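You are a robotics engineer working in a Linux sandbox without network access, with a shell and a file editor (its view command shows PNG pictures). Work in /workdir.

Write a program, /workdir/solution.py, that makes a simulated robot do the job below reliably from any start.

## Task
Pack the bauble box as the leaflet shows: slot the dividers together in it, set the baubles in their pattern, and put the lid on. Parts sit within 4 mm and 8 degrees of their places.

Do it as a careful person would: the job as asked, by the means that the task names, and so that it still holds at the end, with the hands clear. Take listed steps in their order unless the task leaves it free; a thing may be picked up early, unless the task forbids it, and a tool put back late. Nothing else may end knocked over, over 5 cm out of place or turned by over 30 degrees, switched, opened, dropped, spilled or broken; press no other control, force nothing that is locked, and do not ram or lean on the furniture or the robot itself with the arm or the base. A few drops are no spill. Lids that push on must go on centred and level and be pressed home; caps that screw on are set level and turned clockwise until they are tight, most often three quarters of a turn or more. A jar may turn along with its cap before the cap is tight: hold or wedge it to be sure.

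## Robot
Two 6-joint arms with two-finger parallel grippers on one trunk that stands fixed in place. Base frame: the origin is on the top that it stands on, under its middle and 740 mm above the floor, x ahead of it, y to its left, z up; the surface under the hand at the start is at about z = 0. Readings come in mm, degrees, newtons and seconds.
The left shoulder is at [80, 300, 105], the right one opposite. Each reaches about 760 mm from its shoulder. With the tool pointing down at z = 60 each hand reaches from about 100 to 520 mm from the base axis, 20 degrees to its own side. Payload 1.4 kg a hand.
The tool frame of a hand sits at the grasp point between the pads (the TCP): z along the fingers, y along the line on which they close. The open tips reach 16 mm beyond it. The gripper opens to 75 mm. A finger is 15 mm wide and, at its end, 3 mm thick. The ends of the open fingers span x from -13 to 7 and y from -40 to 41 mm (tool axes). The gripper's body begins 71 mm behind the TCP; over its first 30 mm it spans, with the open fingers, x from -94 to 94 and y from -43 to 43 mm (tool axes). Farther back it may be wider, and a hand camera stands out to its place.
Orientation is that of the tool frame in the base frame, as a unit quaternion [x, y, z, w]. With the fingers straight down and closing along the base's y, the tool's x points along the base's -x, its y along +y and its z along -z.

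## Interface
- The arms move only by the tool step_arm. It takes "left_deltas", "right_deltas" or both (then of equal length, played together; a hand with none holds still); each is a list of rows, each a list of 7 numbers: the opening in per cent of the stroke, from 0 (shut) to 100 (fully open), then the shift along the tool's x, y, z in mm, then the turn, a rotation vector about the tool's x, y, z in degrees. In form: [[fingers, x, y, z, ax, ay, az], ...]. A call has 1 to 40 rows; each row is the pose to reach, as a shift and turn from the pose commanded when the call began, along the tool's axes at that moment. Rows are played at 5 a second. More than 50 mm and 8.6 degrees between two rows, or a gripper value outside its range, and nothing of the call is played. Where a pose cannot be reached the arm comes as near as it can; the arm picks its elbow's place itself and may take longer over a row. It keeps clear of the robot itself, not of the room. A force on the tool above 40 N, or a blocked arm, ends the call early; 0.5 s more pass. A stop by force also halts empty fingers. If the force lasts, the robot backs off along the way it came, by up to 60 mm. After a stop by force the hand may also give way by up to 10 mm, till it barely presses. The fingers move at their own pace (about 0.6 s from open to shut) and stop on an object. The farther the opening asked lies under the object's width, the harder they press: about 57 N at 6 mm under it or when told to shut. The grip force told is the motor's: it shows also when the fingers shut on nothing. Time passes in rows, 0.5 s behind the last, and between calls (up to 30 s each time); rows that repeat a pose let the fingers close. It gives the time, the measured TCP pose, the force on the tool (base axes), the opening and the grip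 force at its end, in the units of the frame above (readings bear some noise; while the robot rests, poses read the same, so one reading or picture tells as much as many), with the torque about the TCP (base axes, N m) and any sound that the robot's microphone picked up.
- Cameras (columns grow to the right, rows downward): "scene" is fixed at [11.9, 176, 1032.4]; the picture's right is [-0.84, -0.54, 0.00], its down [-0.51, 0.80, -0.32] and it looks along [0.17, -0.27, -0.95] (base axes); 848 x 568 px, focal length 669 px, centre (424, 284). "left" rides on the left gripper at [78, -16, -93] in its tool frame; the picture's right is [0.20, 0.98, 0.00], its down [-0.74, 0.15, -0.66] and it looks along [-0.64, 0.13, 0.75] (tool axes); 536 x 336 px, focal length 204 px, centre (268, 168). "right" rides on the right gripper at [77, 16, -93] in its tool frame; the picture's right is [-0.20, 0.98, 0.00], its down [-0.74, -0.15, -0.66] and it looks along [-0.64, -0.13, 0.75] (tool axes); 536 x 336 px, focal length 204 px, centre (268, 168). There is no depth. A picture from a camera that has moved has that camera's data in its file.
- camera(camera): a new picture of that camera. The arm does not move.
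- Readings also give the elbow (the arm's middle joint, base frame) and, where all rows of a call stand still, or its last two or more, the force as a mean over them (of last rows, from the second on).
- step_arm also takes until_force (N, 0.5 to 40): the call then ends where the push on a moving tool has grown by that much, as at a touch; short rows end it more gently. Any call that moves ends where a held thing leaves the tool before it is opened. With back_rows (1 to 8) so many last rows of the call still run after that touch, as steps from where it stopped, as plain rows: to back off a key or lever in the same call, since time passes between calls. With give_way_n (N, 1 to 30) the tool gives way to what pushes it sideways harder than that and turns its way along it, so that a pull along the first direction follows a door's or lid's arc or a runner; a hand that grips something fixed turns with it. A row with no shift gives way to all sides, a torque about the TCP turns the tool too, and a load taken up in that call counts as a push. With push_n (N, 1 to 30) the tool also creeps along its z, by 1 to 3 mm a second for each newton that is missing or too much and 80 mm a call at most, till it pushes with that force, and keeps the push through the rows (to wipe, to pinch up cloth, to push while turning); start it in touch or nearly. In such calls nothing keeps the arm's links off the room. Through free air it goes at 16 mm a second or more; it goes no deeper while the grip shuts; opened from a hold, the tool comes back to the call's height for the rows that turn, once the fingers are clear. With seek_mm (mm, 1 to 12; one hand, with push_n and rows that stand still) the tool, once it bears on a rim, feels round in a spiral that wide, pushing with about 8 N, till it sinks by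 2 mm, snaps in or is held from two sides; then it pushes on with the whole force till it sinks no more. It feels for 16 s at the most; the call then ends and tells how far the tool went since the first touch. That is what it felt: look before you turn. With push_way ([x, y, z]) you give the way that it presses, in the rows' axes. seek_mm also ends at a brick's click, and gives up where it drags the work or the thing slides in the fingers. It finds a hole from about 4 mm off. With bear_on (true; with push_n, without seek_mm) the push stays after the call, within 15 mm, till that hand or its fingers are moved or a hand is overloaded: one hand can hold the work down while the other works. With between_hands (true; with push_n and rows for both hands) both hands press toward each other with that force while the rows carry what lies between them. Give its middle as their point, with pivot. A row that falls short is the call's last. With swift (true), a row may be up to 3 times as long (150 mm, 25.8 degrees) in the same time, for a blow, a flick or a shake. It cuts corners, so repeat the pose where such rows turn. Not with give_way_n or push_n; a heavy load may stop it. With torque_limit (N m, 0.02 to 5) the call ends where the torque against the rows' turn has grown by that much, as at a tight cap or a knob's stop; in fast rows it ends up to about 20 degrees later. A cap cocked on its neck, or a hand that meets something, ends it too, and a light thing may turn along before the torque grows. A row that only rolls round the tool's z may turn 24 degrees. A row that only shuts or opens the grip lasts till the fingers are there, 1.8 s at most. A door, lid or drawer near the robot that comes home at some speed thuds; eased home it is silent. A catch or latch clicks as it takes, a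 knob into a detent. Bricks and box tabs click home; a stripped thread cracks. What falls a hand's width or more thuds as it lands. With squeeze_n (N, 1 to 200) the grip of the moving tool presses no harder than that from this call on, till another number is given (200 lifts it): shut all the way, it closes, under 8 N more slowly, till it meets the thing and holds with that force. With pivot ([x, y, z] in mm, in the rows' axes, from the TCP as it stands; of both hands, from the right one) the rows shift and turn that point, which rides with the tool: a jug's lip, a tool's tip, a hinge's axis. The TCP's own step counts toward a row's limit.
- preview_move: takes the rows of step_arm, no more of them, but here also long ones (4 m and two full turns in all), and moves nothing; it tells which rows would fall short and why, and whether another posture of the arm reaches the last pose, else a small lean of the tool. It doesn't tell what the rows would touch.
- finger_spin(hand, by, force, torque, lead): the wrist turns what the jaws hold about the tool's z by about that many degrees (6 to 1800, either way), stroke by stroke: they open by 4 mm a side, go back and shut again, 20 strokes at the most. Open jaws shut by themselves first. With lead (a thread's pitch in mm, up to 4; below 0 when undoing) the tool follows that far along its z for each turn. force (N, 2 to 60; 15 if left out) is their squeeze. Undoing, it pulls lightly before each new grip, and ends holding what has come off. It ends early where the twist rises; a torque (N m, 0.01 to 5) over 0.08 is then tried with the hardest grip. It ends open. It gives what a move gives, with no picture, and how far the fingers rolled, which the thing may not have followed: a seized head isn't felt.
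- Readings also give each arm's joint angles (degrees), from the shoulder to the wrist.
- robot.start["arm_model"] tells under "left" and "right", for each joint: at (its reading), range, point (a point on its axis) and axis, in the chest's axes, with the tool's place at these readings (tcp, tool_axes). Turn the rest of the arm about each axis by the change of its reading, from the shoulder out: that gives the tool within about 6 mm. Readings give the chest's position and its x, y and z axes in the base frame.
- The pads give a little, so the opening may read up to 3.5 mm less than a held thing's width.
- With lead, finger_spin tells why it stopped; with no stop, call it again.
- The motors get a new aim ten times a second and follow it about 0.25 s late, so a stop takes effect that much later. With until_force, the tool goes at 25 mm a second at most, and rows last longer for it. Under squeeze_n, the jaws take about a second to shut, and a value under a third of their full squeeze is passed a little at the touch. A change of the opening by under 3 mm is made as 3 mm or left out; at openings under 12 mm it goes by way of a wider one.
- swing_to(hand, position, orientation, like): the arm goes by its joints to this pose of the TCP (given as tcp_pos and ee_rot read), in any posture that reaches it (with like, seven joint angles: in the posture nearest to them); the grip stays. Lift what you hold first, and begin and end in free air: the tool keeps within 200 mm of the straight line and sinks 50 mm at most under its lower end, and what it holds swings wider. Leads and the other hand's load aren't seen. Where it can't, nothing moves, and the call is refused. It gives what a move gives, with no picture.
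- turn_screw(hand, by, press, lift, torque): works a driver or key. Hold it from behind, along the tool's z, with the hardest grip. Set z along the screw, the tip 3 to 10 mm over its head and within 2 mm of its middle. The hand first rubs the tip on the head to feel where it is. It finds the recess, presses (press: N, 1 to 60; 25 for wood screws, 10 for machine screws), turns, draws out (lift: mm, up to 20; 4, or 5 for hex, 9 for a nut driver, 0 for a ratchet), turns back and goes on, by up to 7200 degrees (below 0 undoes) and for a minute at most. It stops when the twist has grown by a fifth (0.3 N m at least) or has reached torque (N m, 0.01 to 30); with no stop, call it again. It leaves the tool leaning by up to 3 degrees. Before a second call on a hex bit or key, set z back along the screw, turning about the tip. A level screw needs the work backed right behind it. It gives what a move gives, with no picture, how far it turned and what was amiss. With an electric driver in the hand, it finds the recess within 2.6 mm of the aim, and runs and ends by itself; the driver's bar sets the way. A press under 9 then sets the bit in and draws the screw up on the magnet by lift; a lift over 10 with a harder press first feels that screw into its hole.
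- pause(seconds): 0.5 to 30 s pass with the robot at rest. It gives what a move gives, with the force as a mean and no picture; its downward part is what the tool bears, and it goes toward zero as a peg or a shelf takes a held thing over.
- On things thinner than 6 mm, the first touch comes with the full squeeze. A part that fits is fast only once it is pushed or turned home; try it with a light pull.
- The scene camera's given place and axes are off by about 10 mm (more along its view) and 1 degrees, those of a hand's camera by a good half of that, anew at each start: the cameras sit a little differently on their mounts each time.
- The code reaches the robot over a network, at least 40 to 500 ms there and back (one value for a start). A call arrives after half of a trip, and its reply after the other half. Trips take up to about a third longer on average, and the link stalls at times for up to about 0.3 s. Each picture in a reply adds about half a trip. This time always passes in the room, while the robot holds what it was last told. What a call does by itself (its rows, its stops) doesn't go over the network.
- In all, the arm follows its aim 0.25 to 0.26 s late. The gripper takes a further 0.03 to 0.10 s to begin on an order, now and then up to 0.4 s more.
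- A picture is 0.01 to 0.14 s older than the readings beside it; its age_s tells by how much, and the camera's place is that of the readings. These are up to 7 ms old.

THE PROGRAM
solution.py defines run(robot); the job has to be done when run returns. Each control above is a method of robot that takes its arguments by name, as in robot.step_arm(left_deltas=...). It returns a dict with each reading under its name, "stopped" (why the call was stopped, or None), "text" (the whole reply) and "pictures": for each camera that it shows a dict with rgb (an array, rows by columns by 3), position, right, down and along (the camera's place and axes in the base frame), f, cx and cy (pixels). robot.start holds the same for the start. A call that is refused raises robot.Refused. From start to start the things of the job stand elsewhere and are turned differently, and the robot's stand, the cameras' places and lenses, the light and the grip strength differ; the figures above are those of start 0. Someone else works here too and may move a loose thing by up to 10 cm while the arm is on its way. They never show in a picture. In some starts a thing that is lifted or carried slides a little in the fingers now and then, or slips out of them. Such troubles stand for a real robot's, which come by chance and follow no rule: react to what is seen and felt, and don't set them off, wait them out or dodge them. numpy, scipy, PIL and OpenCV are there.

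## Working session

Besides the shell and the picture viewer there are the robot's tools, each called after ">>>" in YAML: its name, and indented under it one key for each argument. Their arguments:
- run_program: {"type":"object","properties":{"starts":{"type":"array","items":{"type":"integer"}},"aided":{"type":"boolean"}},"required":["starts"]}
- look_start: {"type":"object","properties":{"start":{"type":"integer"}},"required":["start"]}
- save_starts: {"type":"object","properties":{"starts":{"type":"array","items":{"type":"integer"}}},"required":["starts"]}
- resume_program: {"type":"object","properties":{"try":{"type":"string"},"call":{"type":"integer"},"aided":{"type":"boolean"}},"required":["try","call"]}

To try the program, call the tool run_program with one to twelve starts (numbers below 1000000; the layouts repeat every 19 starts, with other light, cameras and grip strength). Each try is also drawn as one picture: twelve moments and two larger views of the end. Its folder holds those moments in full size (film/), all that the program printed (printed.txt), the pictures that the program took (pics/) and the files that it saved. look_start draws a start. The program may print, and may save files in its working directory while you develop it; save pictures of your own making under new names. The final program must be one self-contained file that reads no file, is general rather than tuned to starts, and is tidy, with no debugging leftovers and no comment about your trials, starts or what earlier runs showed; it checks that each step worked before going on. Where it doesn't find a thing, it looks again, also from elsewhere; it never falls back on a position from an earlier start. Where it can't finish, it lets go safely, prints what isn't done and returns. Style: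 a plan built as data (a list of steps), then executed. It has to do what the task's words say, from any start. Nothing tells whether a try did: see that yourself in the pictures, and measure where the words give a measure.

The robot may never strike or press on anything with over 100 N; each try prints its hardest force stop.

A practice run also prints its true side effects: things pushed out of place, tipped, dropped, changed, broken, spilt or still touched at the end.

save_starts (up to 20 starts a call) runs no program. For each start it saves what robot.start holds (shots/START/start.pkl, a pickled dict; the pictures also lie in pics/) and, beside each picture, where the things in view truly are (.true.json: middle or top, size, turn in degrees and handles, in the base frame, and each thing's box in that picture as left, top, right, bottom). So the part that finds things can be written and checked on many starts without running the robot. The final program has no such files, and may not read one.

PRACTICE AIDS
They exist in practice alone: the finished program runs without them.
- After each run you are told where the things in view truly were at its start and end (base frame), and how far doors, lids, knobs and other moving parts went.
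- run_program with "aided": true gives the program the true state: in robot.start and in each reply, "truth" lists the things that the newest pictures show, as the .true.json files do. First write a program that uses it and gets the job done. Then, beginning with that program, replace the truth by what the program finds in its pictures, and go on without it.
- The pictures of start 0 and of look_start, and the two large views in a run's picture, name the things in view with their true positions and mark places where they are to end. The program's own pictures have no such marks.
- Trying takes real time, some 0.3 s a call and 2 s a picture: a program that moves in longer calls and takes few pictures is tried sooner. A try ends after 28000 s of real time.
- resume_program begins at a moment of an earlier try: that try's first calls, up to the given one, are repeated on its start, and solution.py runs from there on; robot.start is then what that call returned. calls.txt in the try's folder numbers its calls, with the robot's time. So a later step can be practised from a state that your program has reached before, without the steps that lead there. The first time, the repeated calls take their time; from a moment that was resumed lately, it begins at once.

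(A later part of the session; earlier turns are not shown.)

```bash
cd /workdir; cat src/arm.py src/kin.py
```

```text
class Failure(Exception):
    """A step didn't work out; it may be tried again."""


class Arm:
    """One arm, moved in true joint angles: the calibration and the joints' friction are allowed for."""

    JOINT_PACE = np.array([7.0, 7.0, 8.0, 8.0, 8.0, 8.0])
    STIFFNESS = np.array([80.0, 80.0, 80.0, 40.0, 20.0, 20.0])
    IN_THE_OPEN = np.array([20.0, -12.0, 98.0, 72.0, 90.0])
    GUARDED = np.array([[41, 13, -145, 31], [-40, 0, -119, 56], [-9, -32, -85, 22], [-19, 22, -98, 36]], float)
    BOWS = sorted(itertools.product((-10, 0, 6, 12, 20, 30, 42), (-40, -26, -14, 0, 5, 14, 26)), key=np.linalg.norm)

    def __init__(self, robot, side):
        self.robot, self.side, self.motors = robot, side, Chain(side)
        self.friction, self.sag = np.array([0.25, 0.65, 0.6, 0.3, 0.4, 0.3]), np.zeros(6)
        self.slack, self.read, self.held, self.fellow, self.adrift = 0.0, None, None, None, False
        self.take(robot.start)
        self.aim, self.grip = self.motors.tool(self.read), min(self.opening, 75.0)
        self.given_mount = inverse(self.aim) @ picture_pose(robot.start["pictures"][side])
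        self.correct(np.zeros(len(Errors.SPREAD)))

    def errors_for(self, values):
        return Errors(values, self.motors, self.given_mount)

    def correct(self, values):
        self.errors = self.errors_for(values)
        self.chain, self.mount = Chain(self.side, self.errors.stand), self.errors.mount

    def take(self, reply):
        """Keeps the readings of a reply."""
        read = np.delete(reply[f"{self.side}_joint angles"], 2).astype(float)
        finer = self.motors.solve(frame(self.motors.tool(read)[:3, :3], reply[f"{self.side}_tcp_pos"]))
        read = finer if np.abs(finer - read).max() < 0.3 else read
        if self.read is not None:
            self.slack = self.slack_after(self.slack, read[0] - self.read[0])
        self.read, self.opening = read, float(reply[f"{self.side}_opening"])
        self.force, self.stopped = np.array(reply[f"{self.side}_force"], float), reply.get("stopped")
        if f"{self.side} hand out of reach" in reply.get("text", ""):
            self.stopped = self.stopped or "out of reach"

    @staticmethod
    def slack_after(slack, turn):
        return float(np.clip(slack - turn / Errors.PLAY, -1.0, 1.0))

    def read_for(self, q, slack=0.0):
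        """The readings at true joint angles."""
        return q - self.errors.offsets(q - self.errors.offsets(q), slack)

    @property
    def joints(self):
        return self.read + self.errors.offsets(self.read, self.slack)

    @property
    def pose(self):
        return self.chain.tool(self.joints)

    def margin(self, q):
        """How far true joint angles keep from the ends of their ranges."""
        read = self.read_for(q)
        return np.minimum(read - Chain.LOW, Chain.HIGH - read).min(axis=-1)

    def above(self, pose, height):
        """A tool pose raised by a height, and leant out a little if the arm is at the end of its range there.

        Near the arm's foot, fingers that point back are drawn out and straightened on the way.
        """
        near = np.linalg.norm((pose[..., :3, 3] - self.chain.base)[..., :2], axis=-1) < 150.0
        out = height * near * np.maximum(pose[..., 2, 0], 0.0) / np.maximum(-pose[..., 2, 2], 0.5)
        shift = np.multiply.outer(height, UP) - out[..., None] * unit(pose[..., :3, 2] * [1, 1, 0])
        pose = frame(pose[..., :3, :3] @ ry(-0.3 * out), pose[..., :3, 3] + shift)
        read, pivot = self.read_for(self.chain.solve(pose)), 30.0 * UP
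        lean = np.clip(np.maximum(read[..., 3] - 85.0, (36.0 - read[..., 2]) / 4), 0.0, 0.09 * height)
        plane = rz(self.chain.sign * read[..., 0])
        turn = plane @ ry(-lean) @ np.swapaxes(plane, -1, -2) @ pose[..., :3, :3]
        return frame(turn, apply(pose, pivot) - turn @ pivot)

    def balls(self, opening, loaded=True):
        return np.vstack([hand_balls(opening, self.motors.sign)] + ([self.held.balls()] if self.held and loaded else []))

    def clearance(self, q, solids, opening=None, loaded=True):
        """Least gap of hand, load and forearm to the solids and to the arm's own upper part."""
        tool = self.chain.tool(q)
        built = self.motors.solve(tool)
        _, elbow, hinge, _ = self.motors.links(built)
        balls = self.balls(self.opening if opening is None else opening, loaded)
        hand = (solids.gaps(apply(tool, balls[:, :3])) - balls[:, 3]).min(axis=-1)
        forearm = solids.gaps(np.stack([hinge, (hinge + elbow) / 2, elbow], axis=-2)) - [70.0, 45.0, 45.0]
        own = self.motors.from_upper_arm(built, balls, 0.0) - 30.0
        guarded = self.motors.from_upper_arm(self.read_for(q), self.GUARDED * [1, self.motors.sign, 1, 1], 75.0)
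        return np.min([hand, forearm.min(axis=-1), own, guarded], axis=0)

    def solids(self, q, berth=45.0):
        """The arm's links and its hand, with a berth around them."""
        shoulder, elbow, hinge, tool = self.chain.links(q)
        joints = [shoulder, elbow, hinge, apply(tool, [-44, 0, -110])]
        return ([rod(a, b, 48.0 + berth) for a, b in zip(joints, joints[1:])]
                + [(tool @ frame(None, [3, 0, -60]), (90, 60, 65), 10.0 + berth)])

    def swing(self, q):
        """Goes to joint angles by the robot's own means, which also fixes the commanded pose."""
        read = self.read_for(q)
        aim = self.motors.tool(read)
        self.take(self.robot.swing_to(hand=self.side, position=aim[:3, 3].tolist(), like=np.insert(read, 2, 0).tolist(),
                                      orientation=Rotation.from_matrix(aim[:3, :3]).as_quat().tolist()))
        self.aim, self.adrift = self.motors.tool(self.read) if self.stopped else aim, bool(self.stopped)

    def send(self, aims, **options):
        """Plays motor angles, a row each; false if the robot stopped."""
        poses, last = [], self.motors.solve(self.aim)
        for aim in aims:
            for count in itertools.count(1):
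                part = self.motors.tool(np.linspace(last, aim, count + 1))
                steps = np.abs([np.linalg.norm(offset_from(a, b).reshape(2, 3), axis=1) for a, b in zip(part, part[1:])])
                if (steps < [8.5, 49.0]).all():
                    break
            poses, last = poses + list(part[1:]), aim
        while poses:
            steps = np.array([offset_from(self.aim, pose) for pose in poses[:40]])
            count = int(np.argmax(np.r_[np.linalg.norm(steps[:, :3], axis=1) > 165.0, True]))
            rows = np.c_[np.full(count, self.grip / 0.75), steps[:count, 3:], steps[:count, :3]]
            self.take(self.robot.step_arm(**{f"{self.side}_deltas": rows.tolist()}, **options))
            if self.stopped:
                self.aim, self.adrift = self.motors.tool(self.read), True
                return False
            self.aim, poses = poses[count - 1], poses[count:]
        return True

    def follow(self, path, free=True, **options):
        """Follows true joint angles, a row each. In free air it learns how far the joints trail."""
        aims, last, slack, way = [], self.joints, self.slack, np.zeros(6)
        start = last
        for q in path:
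            way, slack = np.clip(way + (q - last) / 0.12, -1, 1), self.slack_after(slack, q[0] - last[0])
            aims.append(self.read_for(q, slack) + self.sag + self.friction * way)
            last = q
        done = self.send(aims, **options)
        if done and free:
            short = np.clip(last - self.joints, -0.5, 0.5) * (np.abs(last - start) > 1.0) * (np.abs(way) == 1.0)
            self.friction = np.clip(self.friction + 0.12 * short * way, 0.1, 1.6)
            self.sag = np.clip(self.sag + 0.12 * short, -1.0, 1.0)
        return done

    def line(self, *poses, pace=12.0, free=True, **options):
        """Moves the tool in straight lines through the poses, at about so many mm a row."""
        path, last = [], self.pose
        for number, pose in enumerate(poses, 1):
            turn, shift = rotvec(last[:3, :3].T @ pose[:3, :3]), pose[:3, 3] - last[:3, 3]
            count = int(np.ceil(max(np.linalg.norm(shift), 2.5 * np.linalg.norm(turn), 0.1) / pace))
            for share in shares(count, number == len(poses)):
                path.append(self.chain.solve(frame(last[:3, :3] @ rot(turn * share), last[:3, 3] + shift * share)))
            last = pose
        if self.margin(np.array(path)).min() < -1.0:
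            raise Failure("a straight move is out of reach")
        return self.follow(path, free, **options)

    def settle(self, pose, across=0.9, height=1.3, tries=3):
        """Corrects the tool's place until it is near enough to the pose."""
        for _ in range(tries):
            miss = pose[:3, 3] - self.pose[:3, 3]
            if np.hypot(miss[0], miss[1]) < across and abs(miss[2]) < height:
                return True
            self.follow([self.chain.solve(pose)], False)
        return False

    def bowed(self, start, goal, solids, room=18.0):
        """A way between joint angles, bowed up, back or out as far as the solids ask for, and the room that it spares."""
        share = np.linspace(0, 1, 25)[:, None]
        near = np.minimum(self.clearance(np.array([start, goal]), solids), room)
        wanted = np.minimum(np.minimum(near[0] + 150 * share, near[1] + 150 * (1 - share)), room)[:, 0] - 2.0
        bow = np.sin(np.pi / 2 * np.clip(np.minimum(share, 1 - share) / 0.3, 0, 1))
        best = None
        for lift, back in self.BOWS:
            path = start + (goal - start) * (share ** 2 * (3 - 2 * share) if lift or back else share)
            path = path + bow * [0, -lift, back, 0, 0, 0]
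            path[1:-1] += np.clip(self.read_for(path[1:-1]), Chain.LOW + 1, Chain.HIGH - 1) - self.read_for(path[1:-1])
            spare = (self.clearance(path, solids) - wanted).min()
            if best is None or spare > best[0]:
                best = spare, path
            if spare >= 0:
                break
        return best

    def route(self, goal, solids):
        """A way through the joints to the goal: direct, or else by way of a posture in the open."""
        spare, path = self.bowed(self.joints, goal, solids)
        if spare < -4.0:
            middle = np.r_[self.IN_THE_OPEN, (self.joints[5] + goal[5]) / 2]
            spares, legs = zip(self.bowed(self.joints, middle, solids), self.bowed(middle, goal, solids))
            if min(spares) > spare:
                spare, path = min(spares), np.vstack(legs)
        if spare < -12.0:
            raise Failure("no clear way for the arm")
        return path

    def go(self, goal, solids, **options):
        """Moves through free air to a tool pose or to joint angles."""
        path = self.route(self.chain.solve(goal) if goal.ndim == 2 else goal, solids)
        tools = self.chain.tool(path)
        steps = np.array([np.linalg.norm(offset_from(a, b).reshape(2, 3), axis=1) for a, b in zip(tools, tools[1:])])
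        cost = np.maximum((steps / [7.8, 42.0]).max(axis=1), (np.abs(np.diff(path, axis=0)) / self.JOINT_PACE).max(axis=1))
        run = np.r_[0.0, np.cumsum(cost + 1e-6)]
        stops = run[-1] * shares(int(np.ceil(run[-1])), True)
        if not self.follow(np.column_stack([np.interp(stops, run, joint) for joint in path.T]), **options):
            raise Failure(f"the {self.side} arm stopped: {self.stopped}")
        if self.adrift or np.abs(path[-1] - self.joints).max() > 5.0:
            self.swing(path[-1])

    def set_grip(self, opening, **options):
        """Opens or shuts the fingers while the arm keeps its place, and waits till they rest."""
        self.grip, here = opening, self.read + self.sag
        for _ in range(4):
            before = self.opening
            self.send([here], **options)
            if min(abs(self.opening - before), abs(self.opening - opening) - 1.0) < 0.8:
                break

    def yielding(self, force):
        """How far the motors' aims must lie beyond the joints for the tool to push with a force."""
        places = self.chain.tool(self.joints + np.vstack([np.zeros(6), 0.01 * np.eye(6)]))[:, :3, 3]
        return np.degrees(np.degrees((places[1:] - places[0]) / 10.0) @ force / self.STIFFNESS)

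    def press(self, force, rows=2):
        """Pushes down with about so many newtons, and eases off again."""
        here, beyond = self.read + self.sag, self.yielding(-force * UP)
        done = self.send([here + share * beyond for share in [0.25, 0.5, 0.75] + [1.0] * rows])
        lowest = self.pose
        self.send([self.read + self.sag + share * beyond for share in (0.5 * done, 0.0)])
        return lowest

    def look(self):
        view = View(self.robot.camera(camera=self.side)["pictures"][self.side], self.opening)
        view.pose, view.tool, view.arm, view.state = self.pose @ self.mount, self.pose, self, (self.read, self.slack)
        view.other_joints = self.fellow.joints
        return view


def shares(count, ease):
    """Parts of a way for so many rows; eased, one more row slows down at the end."""
    if not ease:
        return np.arange(1, count + 1) / count
    return np.r_[np.arange(1, count) / count, 1.0 - 0.25 / count, 1.0]
import collections
import itertools

import cv2
import numpy as np
from scipy.spatial.transform import Rotation


# Geometry. Lengths are in mm and angles in degrees; poses are 4 x 4 matrices, or stacks of them.

UP = np.array([0.0, 0.0, 1.0])
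DOWN = np.diag([-1.0, 1.0, -1.0])


def rot(vec):
    return cv2.Rodrigues(np.radians(np.asarray(vec, float)))[0]


def rotvec(matrix):
    sine = np.array([matrix[2, 1] - matrix[1, 2], matrix[0, 2] - matrix[2, 0], matrix[1, 0] - matrix[0, 1]]) / 2
    size, cosine = np.linalg.norm(sine), (np.trace(matrix) - 1) / 2
    if cosine < -0.9:
        return np.degrees(Rotation.from_matrix(matrix).as_rotvec())
    return sine * np.degrees(np.arctan2(size, cosine)) / max(size, 1e-12)


def about(axis, angle):
    angle = np.radians(angle)
    a, b = (axis + 1) % 3, (axis + 2) % 3
    out = np.zeros(np.shape(angle) + (3, 3))
    out[..., axis, axis] = 1.0
    out[..., a, a] = out[..., b, b] = np.cos(angle)
    out[..., b, a] = np.sin(angle)
    out[..., a, b] = -out[..., b, a]
    return out


def rx(angle):
    return about(0, angle)


def ry(angle):
    return about(1, angle)


def rz(angle):
    return about(2, angle)


def frame(turn=None, place=(0, 0, 0)):
    turn = np.eye(3) if turn is None else turn
    out = np.zeros(np.broadcast_shapes(np.shape(turn)[:-2], np.shape(place)[:-1]) + (4, 4))
    out[..., :3, :3], out[..., :3, 3], out[..., 3, 3] = turn, place, 1.0
    return out


def inverse(pose):
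    turn = np.swapaxes(pose[..., :3, :3], -1, -2)
    return frame(turn, -(turn @ pose[..., :3, 3:])[..., 0])


def apply(pose, points):
    points = np.asarray(points, float)
    shift = pose[..., :3, 3] if points.ndim == 1 else pose[..., None, :3, 3]
    return points @ np.swapaxes(pose[..., :3, :3], -1, -2) + shift


def moved(pose, shift):
    return frame(pose[..., :3, :3], pose[..., :3, 3] + shift)


def twist(step):
    return frame(rot(step[:3]), step[3:])


def offset_from(prior, pose):
    change = inverse(prior) @ pose
    return np.r_[rotvec(change[:3, :3]), change[:3, 3]]


def unit(vec):
    return np.asarray(vec, float) / np.maximum(np.linalg.norm(vec, axis=-1, keepdims=True), 1e-12)


def wrap(angle, period=360.0):
    return (angle + period / 2) % period - period / 2


def bearing_of(vec):
    return np.degrees(np.arctan2(vec[1], vec[0]))


def yaw_of(pose):
    return bearing_of(pose[:3, 0])


def angle_between(a, b):
    return np.degrees(np.arccos(np.clip(np.sum(unit(a) * unit(b), axis=-1), -1.0, 1.0)))


def turn_onto(way):
    """The least turn that takes the z axis onto a direction."""
    return rot(unit(np.cross(UP, way)) * angle_between(UP, way))


def flat_pose(x, y, z, yaw):
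    return frame(rz(yaw), [x, y, z])


def grid(*choices):
    """Every combination of the choices, as one array for each."""
    return np.array(list(itertools.product(*choices)), float).T


def hand_turn(heading, pitch=0.0, lean=0.0):
    """Tool axes: the camera looks along the heading; pitch swings the fingertips that way."""
    return rz(heading) @ rx(lean) @ ry(-pitch) @ DOWN


class Chain:
    """Closed-form kinematics of one arm."""

    UPPER, FORE, WRIST = 264.0, np.array([245.0, 0.0, 60.0]), 74.0
    WRIST_IN_TOOL = np.array([-44.0, 0.0, -166.3])
    LOW = np.array([-148.0, -88.0, 28.0, -88.0, 2.0, -118.0])
    HIGH = np.array([173.0, 118.0, 175.0, 88.0, 178.0, 118.0])

    def __init__(self, side, stand=np.eye(4)):
        self.sign, self.stand = -1.0 if side == "left" else 1.0, stand
        self.base = np.array([60.0, -300.0 * self.sign, 105.0])

    def solve(self, pose):
        """Joint angles for a tool pose; beyond reach the elbow comes out of its range."""
        pose = inverse(self.stand) @ pose
        x, y, z = np.moveaxis(apply(pose, self.WRIST_IN_TOOL) - self.base, -1, 0)
        bearing = np.degrees(np.arctan2(y, x))
        m = rz(-bearing) @ pose[..., :3, :3] @ DOWN
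        pitch = np.arctan2(m[..., 0, 2], m[..., 2, 2])
        lean = -np.degrees(np.arcsin(np.clip(m[..., 1, 2], -1, 1)))
        roll = np.degrees(np.arctan2(m[..., 1, 0], m[..., 1, 1]))
        out, up = np.hypot(x, y) - 20.0 + self.WRIST * np.sin(pitch), z + self.WRIST * np.cos(pitch)
        span, fore = np.maximum(np.hypot(out, up), 1.0), np.linalg.norm(self.FORE)
        at_shoulder = np.arccos(np.clip((self.UPPER ** 2 + span ** 2 - fore ** 2) / (2 * self.UPPER * span), -1, 1))
        at_elbow = np.arccos(np.clip((self.UPPER ** 2 + fore ** 2 - span ** 2) / (2 * self.UPPER * fore), -1, 1))
        q2 = np.degrees(np.arctan2(out, up) - at_shoulder)
        q3 = 180.0 - np.degrees(at_elbow - np.arctan2(self.FORE[2], self.FORE[0]))
        return np.stack([self.sign * bearing, q2, q3, np.degrees(pitch) + 180.0 - q2 - q3,
                         90.0 - self.sign * lean, -self.sign * roll], axis=-1)

    def links(self, q):
        """Places of shoulder, elbow and wrist hinge, and the tool pose."""
        q1, q2, q3, q4, q5, q6 = np.moveaxis(np.asarray(q, float), -1, 0)
        turn = rz(self.sign * q1)
        shoulder = self.base + 20.0 * turn[..., 0]
        elbow = shoulder + self.UPPER * (turn @ ry(q2))[..., 2]
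        hinge = elbow + turn @ ry(q2 + q3 - 90) @ self.FORE
        turn = turn @ ry(q2 + q3 + q4 - 180)
        axes = turn @ rx(-self.sign * (q5 - 90)) @ rz(-self.sign * q6) @ DOWN
        tool = frame(axes, hinge - self.WRIST * turn[..., 2] - axes @ self.WRIST_IN_TOOL)
        turn, shift = self.stand[:3, :3].T, self.stand[:3, 3]
        return shoulder @ turn + shift, elbow @ turn + shift, hinge @ turn + shift, self.stand @ tool

    def tool(self, q):
        return self.links(q)[3]

    def from_upper_arm(self, q, balls, ahead):
        """Least gap of balls (x, y, z, radius) in the tool frame to a line so far ahead of the upper arm's axis."""
        shoulder, _, _, tool = self.links(q)
        upper = frame(self.stand[:3, :3] @ rz(self.sign * q[..., 0]) @ ry(q[..., 1]), shoulder)
        x, y, z = np.moveaxis(apply(inverse(upper) @ tool, balls[:, :3]), -1, 0)
        return (np.sqrt((x - ahead) ** 2 + y ** 2 + (z - np.clip(z, 10.0, self.UPPER)) ** 2) - balls[:, 3]).min(axis=-1)
```

```bash
cd /workdir; cat src/view.py src/fit.py src/box.py src/tips.py
```

```text
CELL = 3.0
MAP = np.stack(np.meshgrid(np.arange(-30.0, 650.0, CELL), np.arange(-650.0, 750.0, CELL), indexing="ij"), axis=2)


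def ramp(value, low, high):
    return np.clip((value - low) / (high - low), 0.0, 1.0)


def picture_pose(picture):
    axes = np.column_stack([picture["right"], picture["down"], picture["along"]])
    return frame(Rotation.from_matrix(axes).as_matrix(), picture["position"])


class View:
    """One picture, balanced on the table's colour, with its camera."""

    TABLE = np.array([0.87, 1.0, 0.93])

    def __init__(self, picture, opening=75.0):
        raw = np.asarray(picture["rgb"], np.float32)
        self.pose, self.opening = picture_pose(picture), opening
        self.f = float(picture["f"])
        self.centre = np.array([picture["cx"] - 0.5, picture["cy"] - 0.5])
        self.height, self.width = raw.shape[:2]
        self.rgb = raw * self.find_balance(raw).astype(np.float32)
        self.soft = cv2.GaussianBlur(self.rgb, (0, 0), 0.7)
        r, g, b = np.moveaxis(self.soft + 6.0, 2, 0)
        self.warm, self.blue, self.top = np.log(r / g), np.log(b / g), self.soft.max(axis=2)
        self.table = (np.hypot(self.warm + 0.135, self.blue + 0.07) < 0.075) & (self.top > 45)
        self.level = float(np.percentile(g[self.table], 70)) if self.table.sum() > 500 else 180.0
        self.grey, self.rosy = self.rgb @ np.float32([0.4, 0.5, 0.1]), self.rgb @ np.float32([0.5, -1.0, 0.5])
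        self.maps = {}

    def shade(self, name):
        """How much each pixel looks like the named colour, from 0 to 1."""
        if name not in self.maps:
            warm, blue, light = self.warm, self.blue, self.top / self.level
            self.maps[name] = {
                "red": lambda: ramp(warm, 0.55, 0.95) * ramp(blue, -0.9, -0.6),
                "green": lambda: ramp(-warm, 0.25, 0.45) * ramp(-blue, 0.15, 0.35),
                "gold": lambda: ramp(-blue, 0.6, 0.9) * ramp(-warm, -0.9, -0.65) * ramp(warm, -0.25, -0.1),
                "silver": lambda: ramp(light, 0.36, 0.48) * ramp(blue, -0.085, -0.045) * ramp(warm, -0.115, -0.075)
                * ramp(-warm, -0.14, -0.08) * ramp(-blue, -0.16, -0.1),
                "wood": lambda: ramp(warm, 0.0, 0.05) * ramp(-warm, -0.35, -0.25) * ramp(-blue, 0.14, 0.2)
                * ramp(blue, -0.65, -0.5),
                "pink": lambda: ramp(warm, 0.2, 0.32) * ramp(-warm, -1.0, -0.8) * ramp(blue, 0.02, 0.1),
                "pale": lambda: ramp(light, 0.55, 0.8) * ramp(blue, -0.26, -0.18) * ramp(warm, -0.11, -0.04)
                * ramp(-warm, -0.3, -0.2),
                "plain": lambda: ramp(light, 0.25, 0.4) * ramp(blue, -0.24, -0.17) * ramp(warm, -0.09, -0.03)
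                * ramp(-warm, -0.3, -0.2),
                "black": lambda: ramp(-light, -0.5, -0.38) * ramp(-np.hypot(warm, blue), -0.55, -0.4),
            }[name]().astype(np.float32)
        return self.maps[name]

    @classmethod
    def find_balance(cls, raw):
        small = cv2.resize(raw, None, fx=0.25, fy=0.25, interpolation=cv2.INTER_AREA).reshape(-1, 3)
        small = small[(small[:, 1] > 80) & (small.max(axis=1) < 245)] + 1.0
        tint = np.log(small[:, [0, 2]] / small[:, [1]])
        tint = tint[(tint[:, 0] < -0.03) & (tint[:, 0] + tint[:, 1] < -0.17) & (tint[:, 1] > -0.4)]
        if len(tint) < 100:
            return np.ones(3)
        mode = np.median(tint, axis=0)
        for reach in (0.1, 0.06, 0.04):
            near = np.linalg.norm(tint - mode, axis=1) < reach
            mode = tint[near].mean(axis=0) if near.any() else mode
        return cls.TABLE / np.exp([mode[0], 0.0, mode[1]])

    def pixels(self, points):
        """Pixels of points given in the camera's frame."""
        points = np.asarray(points, float)
        return self.centre + self.f * points[..., :2] / np.maximum(points[..., 2:], 0.01)

    def rays(self, pixels):
        flat = (np.asarray(pixels, float) - self.centre) / self.f
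        rays = np.concatenate([flat, np.ones_like(flat[..., :1])], axis=-1)
        return rays / np.linalg.norm(rays, axis=-1, keepdims=True)

    def inside(self, pixels, border=2.0):
        return ((pixels[..., 0] > border) & (pixels[..., 0] < self.width - 1 - border)
                & (pixels[..., 1] > border) & (pixels[..., 1] < self.height - 1 - border))

    def project(self, points):
        """Pixels of points given in the base frame."""
        return self.pixels(apply(inverse(self.pose), points))

    def covered(self):
        """Where the hand hides the view."""
        if "covered" not in self.maps:
            rows, columns = np.indices(self.top.shape) - self.centre[::-1, None, None]
            hand = (rows > -62) & (np.abs(columns) < 62 + 1.2 * self.opening + 0.85 * rows)
            _, labels = cv2.connectedComponents(np.uint8(hand & (self.shade("black") > 0.5)))
            rooted = np.isin(labels, labels[-3:, 150:-150]) & (labels > 0)
            self.maps["covered"] = cv2.dilate(rooted.astype(np.float32), np.ones((5, 5), np.uint8))
        return self.maps["covered"]

    def hide(self, points):
        """Counts what lies behind a convex thing, or a stack of them, given by its corners, as hidden too."""
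        for corners in np.reshape(points, (-1,) + points.shape[-2:]):
            outline = cv2.convexHull(np.int32(np.clip(self.project(corners), -2000, 2000)))
            cv2.polylines(cv2.fillConvexPoly(self.covered(), outline, 1.0), [outline], True, 1.0, 5)

    def clear(self, pixels):
        return self.inside(pixels) & (sample(self.covered(), pixels) < 0.5)

    def from_above(self, image, z):
        """An image laid out on the level plane at height z, on the cells of MAP, and where it is in sight."""
        seen = apply(inverse(self.pose), np.concatenate([MAP, np.full(MAP.shape[:2] + (1,), z)], axis=2))
        pixels = self.pixels(seen)
        steep = self.pose[2, 3] - z > 0.42 * np.linalg.norm(seen, axis=2)
        sight = (seen[..., 2] > 20) & steep & self.clear(pixels)
        return sample(image, pixels) * sight, sight.astype(np.float32)

    def on_plane(self, pixels, z):
        rays = self.rays(pixels) @ self.pose[:3, :3].T
        return self.pose[:3, 3] + rays * (z - self.pose[2, 3]) / np.minimum(rays[..., 2:], -0.02)


def sample(image, pixels):
    """Bilinear samples of an image at an array of pixels."""
    flat = np.asarray(pixels, np.float32).reshape(-1, 2)
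    padded = np.zeros((-(-max(len(flat), 1) // 512) * 512, 2), np.float32)
    padded[:len(flat)] = flat
    out = cv2.remap(image, padded.reshape(-1, 512, 2), None, cv2.INTER_LINEAR, borderMode=cv2.BORDER_REPLICATE)
    return out.reshape((-1,) + image.shape[2:])[:len(flat)].reshape(np.shape(pixels)[:-1] + image.shape[2:])


class Edge:
    """A straight edge of a model; its colour lies on the side opposite to 'out'."""

    def __init__(self, a, b, out, colour, brighter, weight=1.0, spacing=3.0):
        self.a, self.b, self.out = np.array(a, float), np.array(b, float), np.array(out, float)
        self.colour, self.brighter, self.weight, self.spacing = colour, brighter, weight, spacing


def shadowed(points, eye, blocks):
    """Which points are hidden from the eye by blocks given as (low corner, high corner)."""
    if not len(blocks):
        return np.zeros(len(points), bool)
    blocks = np.asarray(blocks, float)
    way = (points - eye)[:, None, :]
    way = np.where(np.abs(way) < 1e-6, 1e-6, way)
    first, second = (blocks[:, 0] + 0.15 - eye) / way, (blocks[:, 1] - 0.15 - eye) / way
    enter, leave = np.minimum(first, second).max(axis=2), np.maximum(first, second).min(axis=2)
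    return ((enter < leave) & (enter < 1.0) & (leave > 0.0)).any(axis=1)


def edge_samples(view, pose, edge, blocks=(), covered=None):
    """Model points along an edge that are in sight, with their pixels and outward normals."""
    ends = apply(pose, [edge.a, edge.b])
    if ends[:, 2].max() < 25.0:
        return None
    length = np.linalg.norm(np.diff(view.pixels(np.c_[ends[:, :2], np.maximum(ends[:, 2], 25.0)]), axis=0))
    count = int(np.clip(length / edge.spacing, 2, 60))
    points = edge.a + np.outer((np.arange(count) + 0.5) / count, edge.b - edge.a)
    seen = apply(pose, points)
    pixels = view.pixels(seen)
    keep = (seen[:, 2] > 25.0) & view.inside(pixels) & ~shadowed(points, inverse(pose)[:3, 3], blocks)
    if covered is not None:
        keep &= sample(covered, pixels) < 0.3
    if keep.sum() < 2 or length < 3.0:
        return None
    points, pixels = points[keep], pixels[keep]
    along = unit(pixels[-1] - pixels[0])
    normal = np.array([-along[1], along[0]])
    outward = view.pixels(apply(pose, points[len(points) // 2] + 0.1 * edge.out)) - pixels[len(points) // 2]
    return points, pixels, normal * (1.0 if normal @ outward > 0 else -1.0)


def edge_response(view, edge, pixels, normal, reach):
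    """Strength of the wanted edge at each offset along the normal."""
    offsets = np.arange(-reach - 1.5, reach + 1.51, 0.5)
    spots = pixels[:, None, :] + offsets[None, :, None] * normal
    along = np.array([normal[1], -normal[0]])
    image = view.rosy if edge.colour == "pink" else view.grey
    grey = sum(sample(image, spots + k * along) for k in (-1.0, 0.0, 1.0)) / 3.0
    step = (grey[:, 1:-5] + grey[:, 2:-4] - grey[:, 4:-2] - grey[:, 5:-1]) / (2.0 * view.level)
    step = step * edge.brighter if edge.brighter else np.abs(step)
    shade = sample(view.shade(edge.colour), spots)
    gate = np.maximum(shade[:, :-6], shade[:, 1:-5])
    gate = cv2.dilate(gate, np.ones((1, 3), np.uint8))
    gate = gate * view.inside(spots[:, 3:-3], 1.0)
    return offsets[3:-3], step, gate


def match_edges(view, pose, edges, reach, blocks=(), covered=None, whole=False):
    """Finds the edges in the picture: rows of model point, normal, target offset, weight and edge number."""
    rows, looked = [], np.zeros(len(edges))
    for number, edge in enumerate(edges):
        found = edge_samples(view, pose, edge, blocks, covered)
        if found is None:
            continue
        points, pixels, normal = found
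        looked[number] = len(points)
        offsets, step, gate = edge_response(view, edge, pixels, normal, reach)
        score = np.maximum(step, 0.0) * gate
        index = np.arange(len(points))
        if whole and len(points) >= 6:
            ends = np.arange(0, len(offsets), 2)
            share = np.linalg.norm(pixels - pixels[0], axis=1) / np.linalg.norm(pixels[-1] - pixels[0])
            path = np.rint(ends[:, None, None] * (1 - share) + ends[None, :, None] * share).astype(int)
            total = np.minimum(cv2.dilate(score, np.ones((1, 3), np.uint8)), 0.2)[index, path].sum(axis=2)
            total *= 1.0 - 0.15 * (offsets[ends, None] ** 2 + offsets[None, ends] ** 2) / reach ** 2
            line = path[np.unravel_index(np.argmax(total), total.shape)]
            score = score * (np.abs(np.arange(len(offsets)) - line[:, None]) <= 3)
        best = np.argmax(np.sqrt(score) * (1.0 - 0.5 * (offsets / reach) ** 2), axis=1)
        best = np.clip(best, 1, len(offsets) - 2)
        for _ in range(2):
            best = np.clip(best + np.argmax(step[index[:, None], best[:, None] + [-1, 0, 1]], axis=1) - 1,
                           1, len(offsets) - 2)
        before, peak, after = (step[index, best + k] for k in (-1, 0, 1))
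        good = (score[index, best] > 0.03) & (peak >= before) & (peak >= after)
        shift = offsets[best] + 0.25 * (after - before) / np.maximum(2 * peak - before - after, 1e-6)
        weight = edge.weight * np.minimum(score[index, best] / 0.1, 1.0)
        rows.append(np.c_[points, np.tile(normal, (len(points), 1)), pixels @ normal + shift, weight,
                          np.full(len(points), number)][good])
    return (np.vstack(rows) if rows else np.zeros((0, 8))), looked


def misses(view, pose, rows):
    return np.sum(view.pixels(apply(pose, rows[:, :3])) * rows[:, 3:5], axis=1) - rows[:, 5]


def solve_pose(view, pose, rows, prior, spread, scale):
    """Robust least squares for the model's pose in the camera; also gives its covariance."""
    stiff = np.diag(1.0 / np.asarray(spread, float) ** 2)
    total = stiff
    for tolerance in (4 * scale, 2 * scale, scale, scale, scale):
        miss = misses(view, pose, rows)
        seen = apply(pose, rows[:, :3])
        slope = np.c_[rows[:, 3:5], -np.sum(rows[:, 3:5] * seen[:, :2], axis=1) / seen[:, 2]]
        slope = (slope * view.f / seen[:, 2:]) @ pose[:3, :3]
        jacobian = np.c_[np.radians(np.cross(rows[:, :3], slope)), slope]
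        weight = 2.0 * rows[:, 6] / (1.0 + (miss / tolerance) ** 2) ** 2
        total = jacobian.T @ (jacobian * weight[:, None]) + stiff
        pose = pose @ twist(-np.linalg.solve(total, jacobian.T @ (weight * miss) + stiff @ offset_from(prior, pose)))
    return pose, np.linalg.inv(total)


class Fit:
    """A model's pose in a camera, and how well the picture bears it out."""

    def __init__(self, view, pose, edges, spread, reaches, covered=None, blocks=(), prior=None):
        prior = pose if prior is None else prior
        for reach in reaches:
            wanted = edges(pose) if callable(edges) else edges
            rows, looked = match_edges(view, pose, wanted, reach, blocks, covered, whole=reach > 3)
            pose, self.covariance = solve_pose(view, pose, rows, prior, spread, 0.5 + 0.12 * reach)
        self.view, self.pose, self.rows, self.looked = view, pose, rows, looked
        self.good = np.abs(misses(view, pose, rows)) < 0.9
        self.hits = np.bincount(rows[self.good, 7].astype(int), minlength=len(looked))
        self.support = self.hits.sum() / max(looked.sum(), 1.0)
        self.place = view.pose @ pose


BOX_HALF, BOX_INNER, BOX_HEIGHT, BOX_FLOOR = 72.0, 69.0, 54.0, 4.0
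LANE = 23.5


def top_edges(middle, height, weight):
    """Both edges of the pale tops of four walls that stand so far from the box's middle."""
    edges = []
    for turn in (0, 90, 180, 270):
        for out in (1, -1):
            x = middle + 1.5 * out
            edges.append(Edge(*np.array([[x, -66, height], [x, 66, height], [out, 0, 0]]) @ rz(turn).T, "pale", 1, weight))
    return edges


def wall_blocks():
    blocks = []
    for side in (-1, 1):
        low, high = sorted((side * BOX_INNER, side * BOX_HALF))
        blocks += [[[low, -BOX_HALF, 0], [high, BOX_HALF, BOX_HEIGHT]],
                   [[-BOX_HALF, low, 0], [BOX_HALF, high, BOX_HEIGHT]]]
    return blocks


def find_squares(view, image, z, half, band, count=3):
    """Likely poses of a level square whose border is bright in the image, best first."""
    laid, sight = view.from_above(image, z)
    laid, sight = (cv2.resize(part, None, fx=0.5, fy=0.5, interpolation=cv2.INTER_AREA) for part in (laid, sight))
    reach = int((half + band) * 0.72 / CELL) + 1
    spots = 2 * CELL * np.stack(np.meshgrid(*[np.arange(-reach, reach + 1)] * 2, indexing="ij"), axis=2)
    yaws, scores = np.arange(0.0, 90.0, 7.5), []
    for yaw in yaws:
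        beyond = np.abs(spots @ rz(yaw)[:2, :2]).max(axis=2) - half
        means = []
        for ring in (np.abs(beyond + band / 2 + 1) < band / 2, np.abs(beyond - band / 2 - 3) < band / 2):
            ring = ring.astype(np.float32) / ring.sum()
            means.append([cv2.filter2D(part, -1, ring, borderType=cv2.BORDER_CONSTANT) for part in (laid, sight)])
        (inner, inner_sight), (outer, outer_sight) = means
        scores.append((inner / (inner_sight + 0.02) - outer / (outer_sight + 0.02))
                      * np.sqrt(np.maximum(np.minimum(inner_sight, outer_sight), 0.0)))
    scores, found = np.array(scores), []
    for _ in range(count):
        turn, row, column = np.unravel_index(np.argmax(scores), scores.shape)
        if scores[turn, row, column] < 0.15:
            break
        found.append(flat_pose(*(MAP[0, 0] + CELL * (2 * np.array([row, column]) + 0.5)), z, yaws[turn]))
        scores[:, max(row - 5, 0):row + 6, max(column - 5, 0):column + 6] = 0.0
    return found


def fit_box(view, guess, rough, reaches, divided=False):
    """The box near a guess, or None. A rough view's own pose is not yet calibrated."""
    edges = top_edges(BOX_HALF - 1.5, BOX_HEIGHT, 1.0) + (top_edges(LANE, BOX_FLOOR + DIVIDER_HEIGHT, 0.5) if divided else [])
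    spread = [6, 6, 10, 30, 30, 20] if rough else [0.2, 0.2, 10, 30, 30, 0.6]
    fit = Fit(view, inverse(view.pose) @ guess, edges, spread, reaches, view.covered(), wall_blocks() if divided else ())
    sides = fit.hits.reshape(-1, 4, 2).sum(axis=2) >= 10
    if fit.support < (0.65 if rough else 0.55 if divided else 0.45) or fit.hits.sum() < 70:
        return None
    if sides[0].sum() < (3 if rough else 1) or not sides[:, 0::2].any() or not sides[:, 1::2].any():
        return None
    level = angle_between(fit.place[:3, 2], UP) < (12 if rough else 2.5)
    return fit if level and abs(fit.place[2, 3]) < (45 if rough else 6) else None


def find_box(view, rough=False):
    """Searches the whole picture for the box."""
    inside = np.minimum(view.shade("plain") + 0.6 * (view.shade("red") + view.shade("green") + view.shade("gold")), 1)
    fits = []
    for rise in (0, -22, 22) if rough else (0,):
        for square in find_squares(view, inside, BOX_HEIGHT + rise, BOX_HALF, 14.0):
            fits.append(fit_box(view, moved(square, -BOX_HEIGHT * UP), rough, (18, 8, 3, 2)))
            if fits[-1] is not None and fits[-1].support > 0.7:
                return fits[-1]
    return max((fit for fit in fits if fit is not None), key=lambda fit: fit.hits.sum(), default=None)


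def lane_redness(view, place):
    """How red the guides look, if they run across the x of this pose of the box; and how many were in sight."""
    x, lane, side, z = grid((-66.5, 66.5), (-LANE, LANE), (-3.5, 3.5), np.arange(10.0, 40.0, 4.0))
    points = np.c_[x, lane + side, z]
    pixels = view.project(apply(place, points))
    eye = apply(inverse(place), view.pose[:3, 3])
    sight = view.clear(pixels) & ~shadowed(points, eye, wall_blocks())
    return sample(view.shade("red"), pixels)[sight].sum(), sight.sum()


def find_tip(view, guess):
    """Pixel of the end of the dark finger that lies near the guess, or None."""
    x0, y0 = int(guess[0]) - 45, int(guess[1]) - 45
    patch = cv2.resize(view.grey[y0:y0 + 90, x0:x0 + 90], None, fx=4, fy=4, interpolation=cv2.INTER_CUBIC)
    black = cv2.resize(view.shade("black")[y0:y0 + 90, x0:x0 + 90], None, fx=4, fy=4) > 0.5
    count, labels, stats, _ = cv2.connectedComponentsWithStats(black.astype(np.uint8))
    rooted = [k for k in range(1, count) if stats[k, 1] + stats[k, 3] == len(labels) and stats[k, 1] > 8]
    if not rooted:
        return None
    finger = labels == max(rooted, key=lambda k: stats[k, 3])
    row = int(np.argmax(finger.any(axis=1)))
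    column = int(np.mean(np.nonzero(finger[row])[0]))
    if row < 20 or row > 325 or not 30 < column < 330:
        return None
    near = patch[row - 20:row + 28, column - 28:column + 28]
    behind, dark = near[:8], np.percentile(near[-12:], 10)
    if behind.std() > 0.06 * view.level or behind.mean() < dark + 0.35 * view.level:
        return None
    inside = near < (behind.mean() + dark) / 2
    top = int(np.argmax(inside.any(axis=1)))
    across = np.nonzero(inside[min(top + 6, len(inside) - 1)])[0]
    if not 6 <= len(across) <= 36:
        return None
    return np.array([x0 + (column - 28 + across.mean() + 0.5) / 4 - 0.5, y0 + (row - 20 + top) / 4 - 0.5])
```

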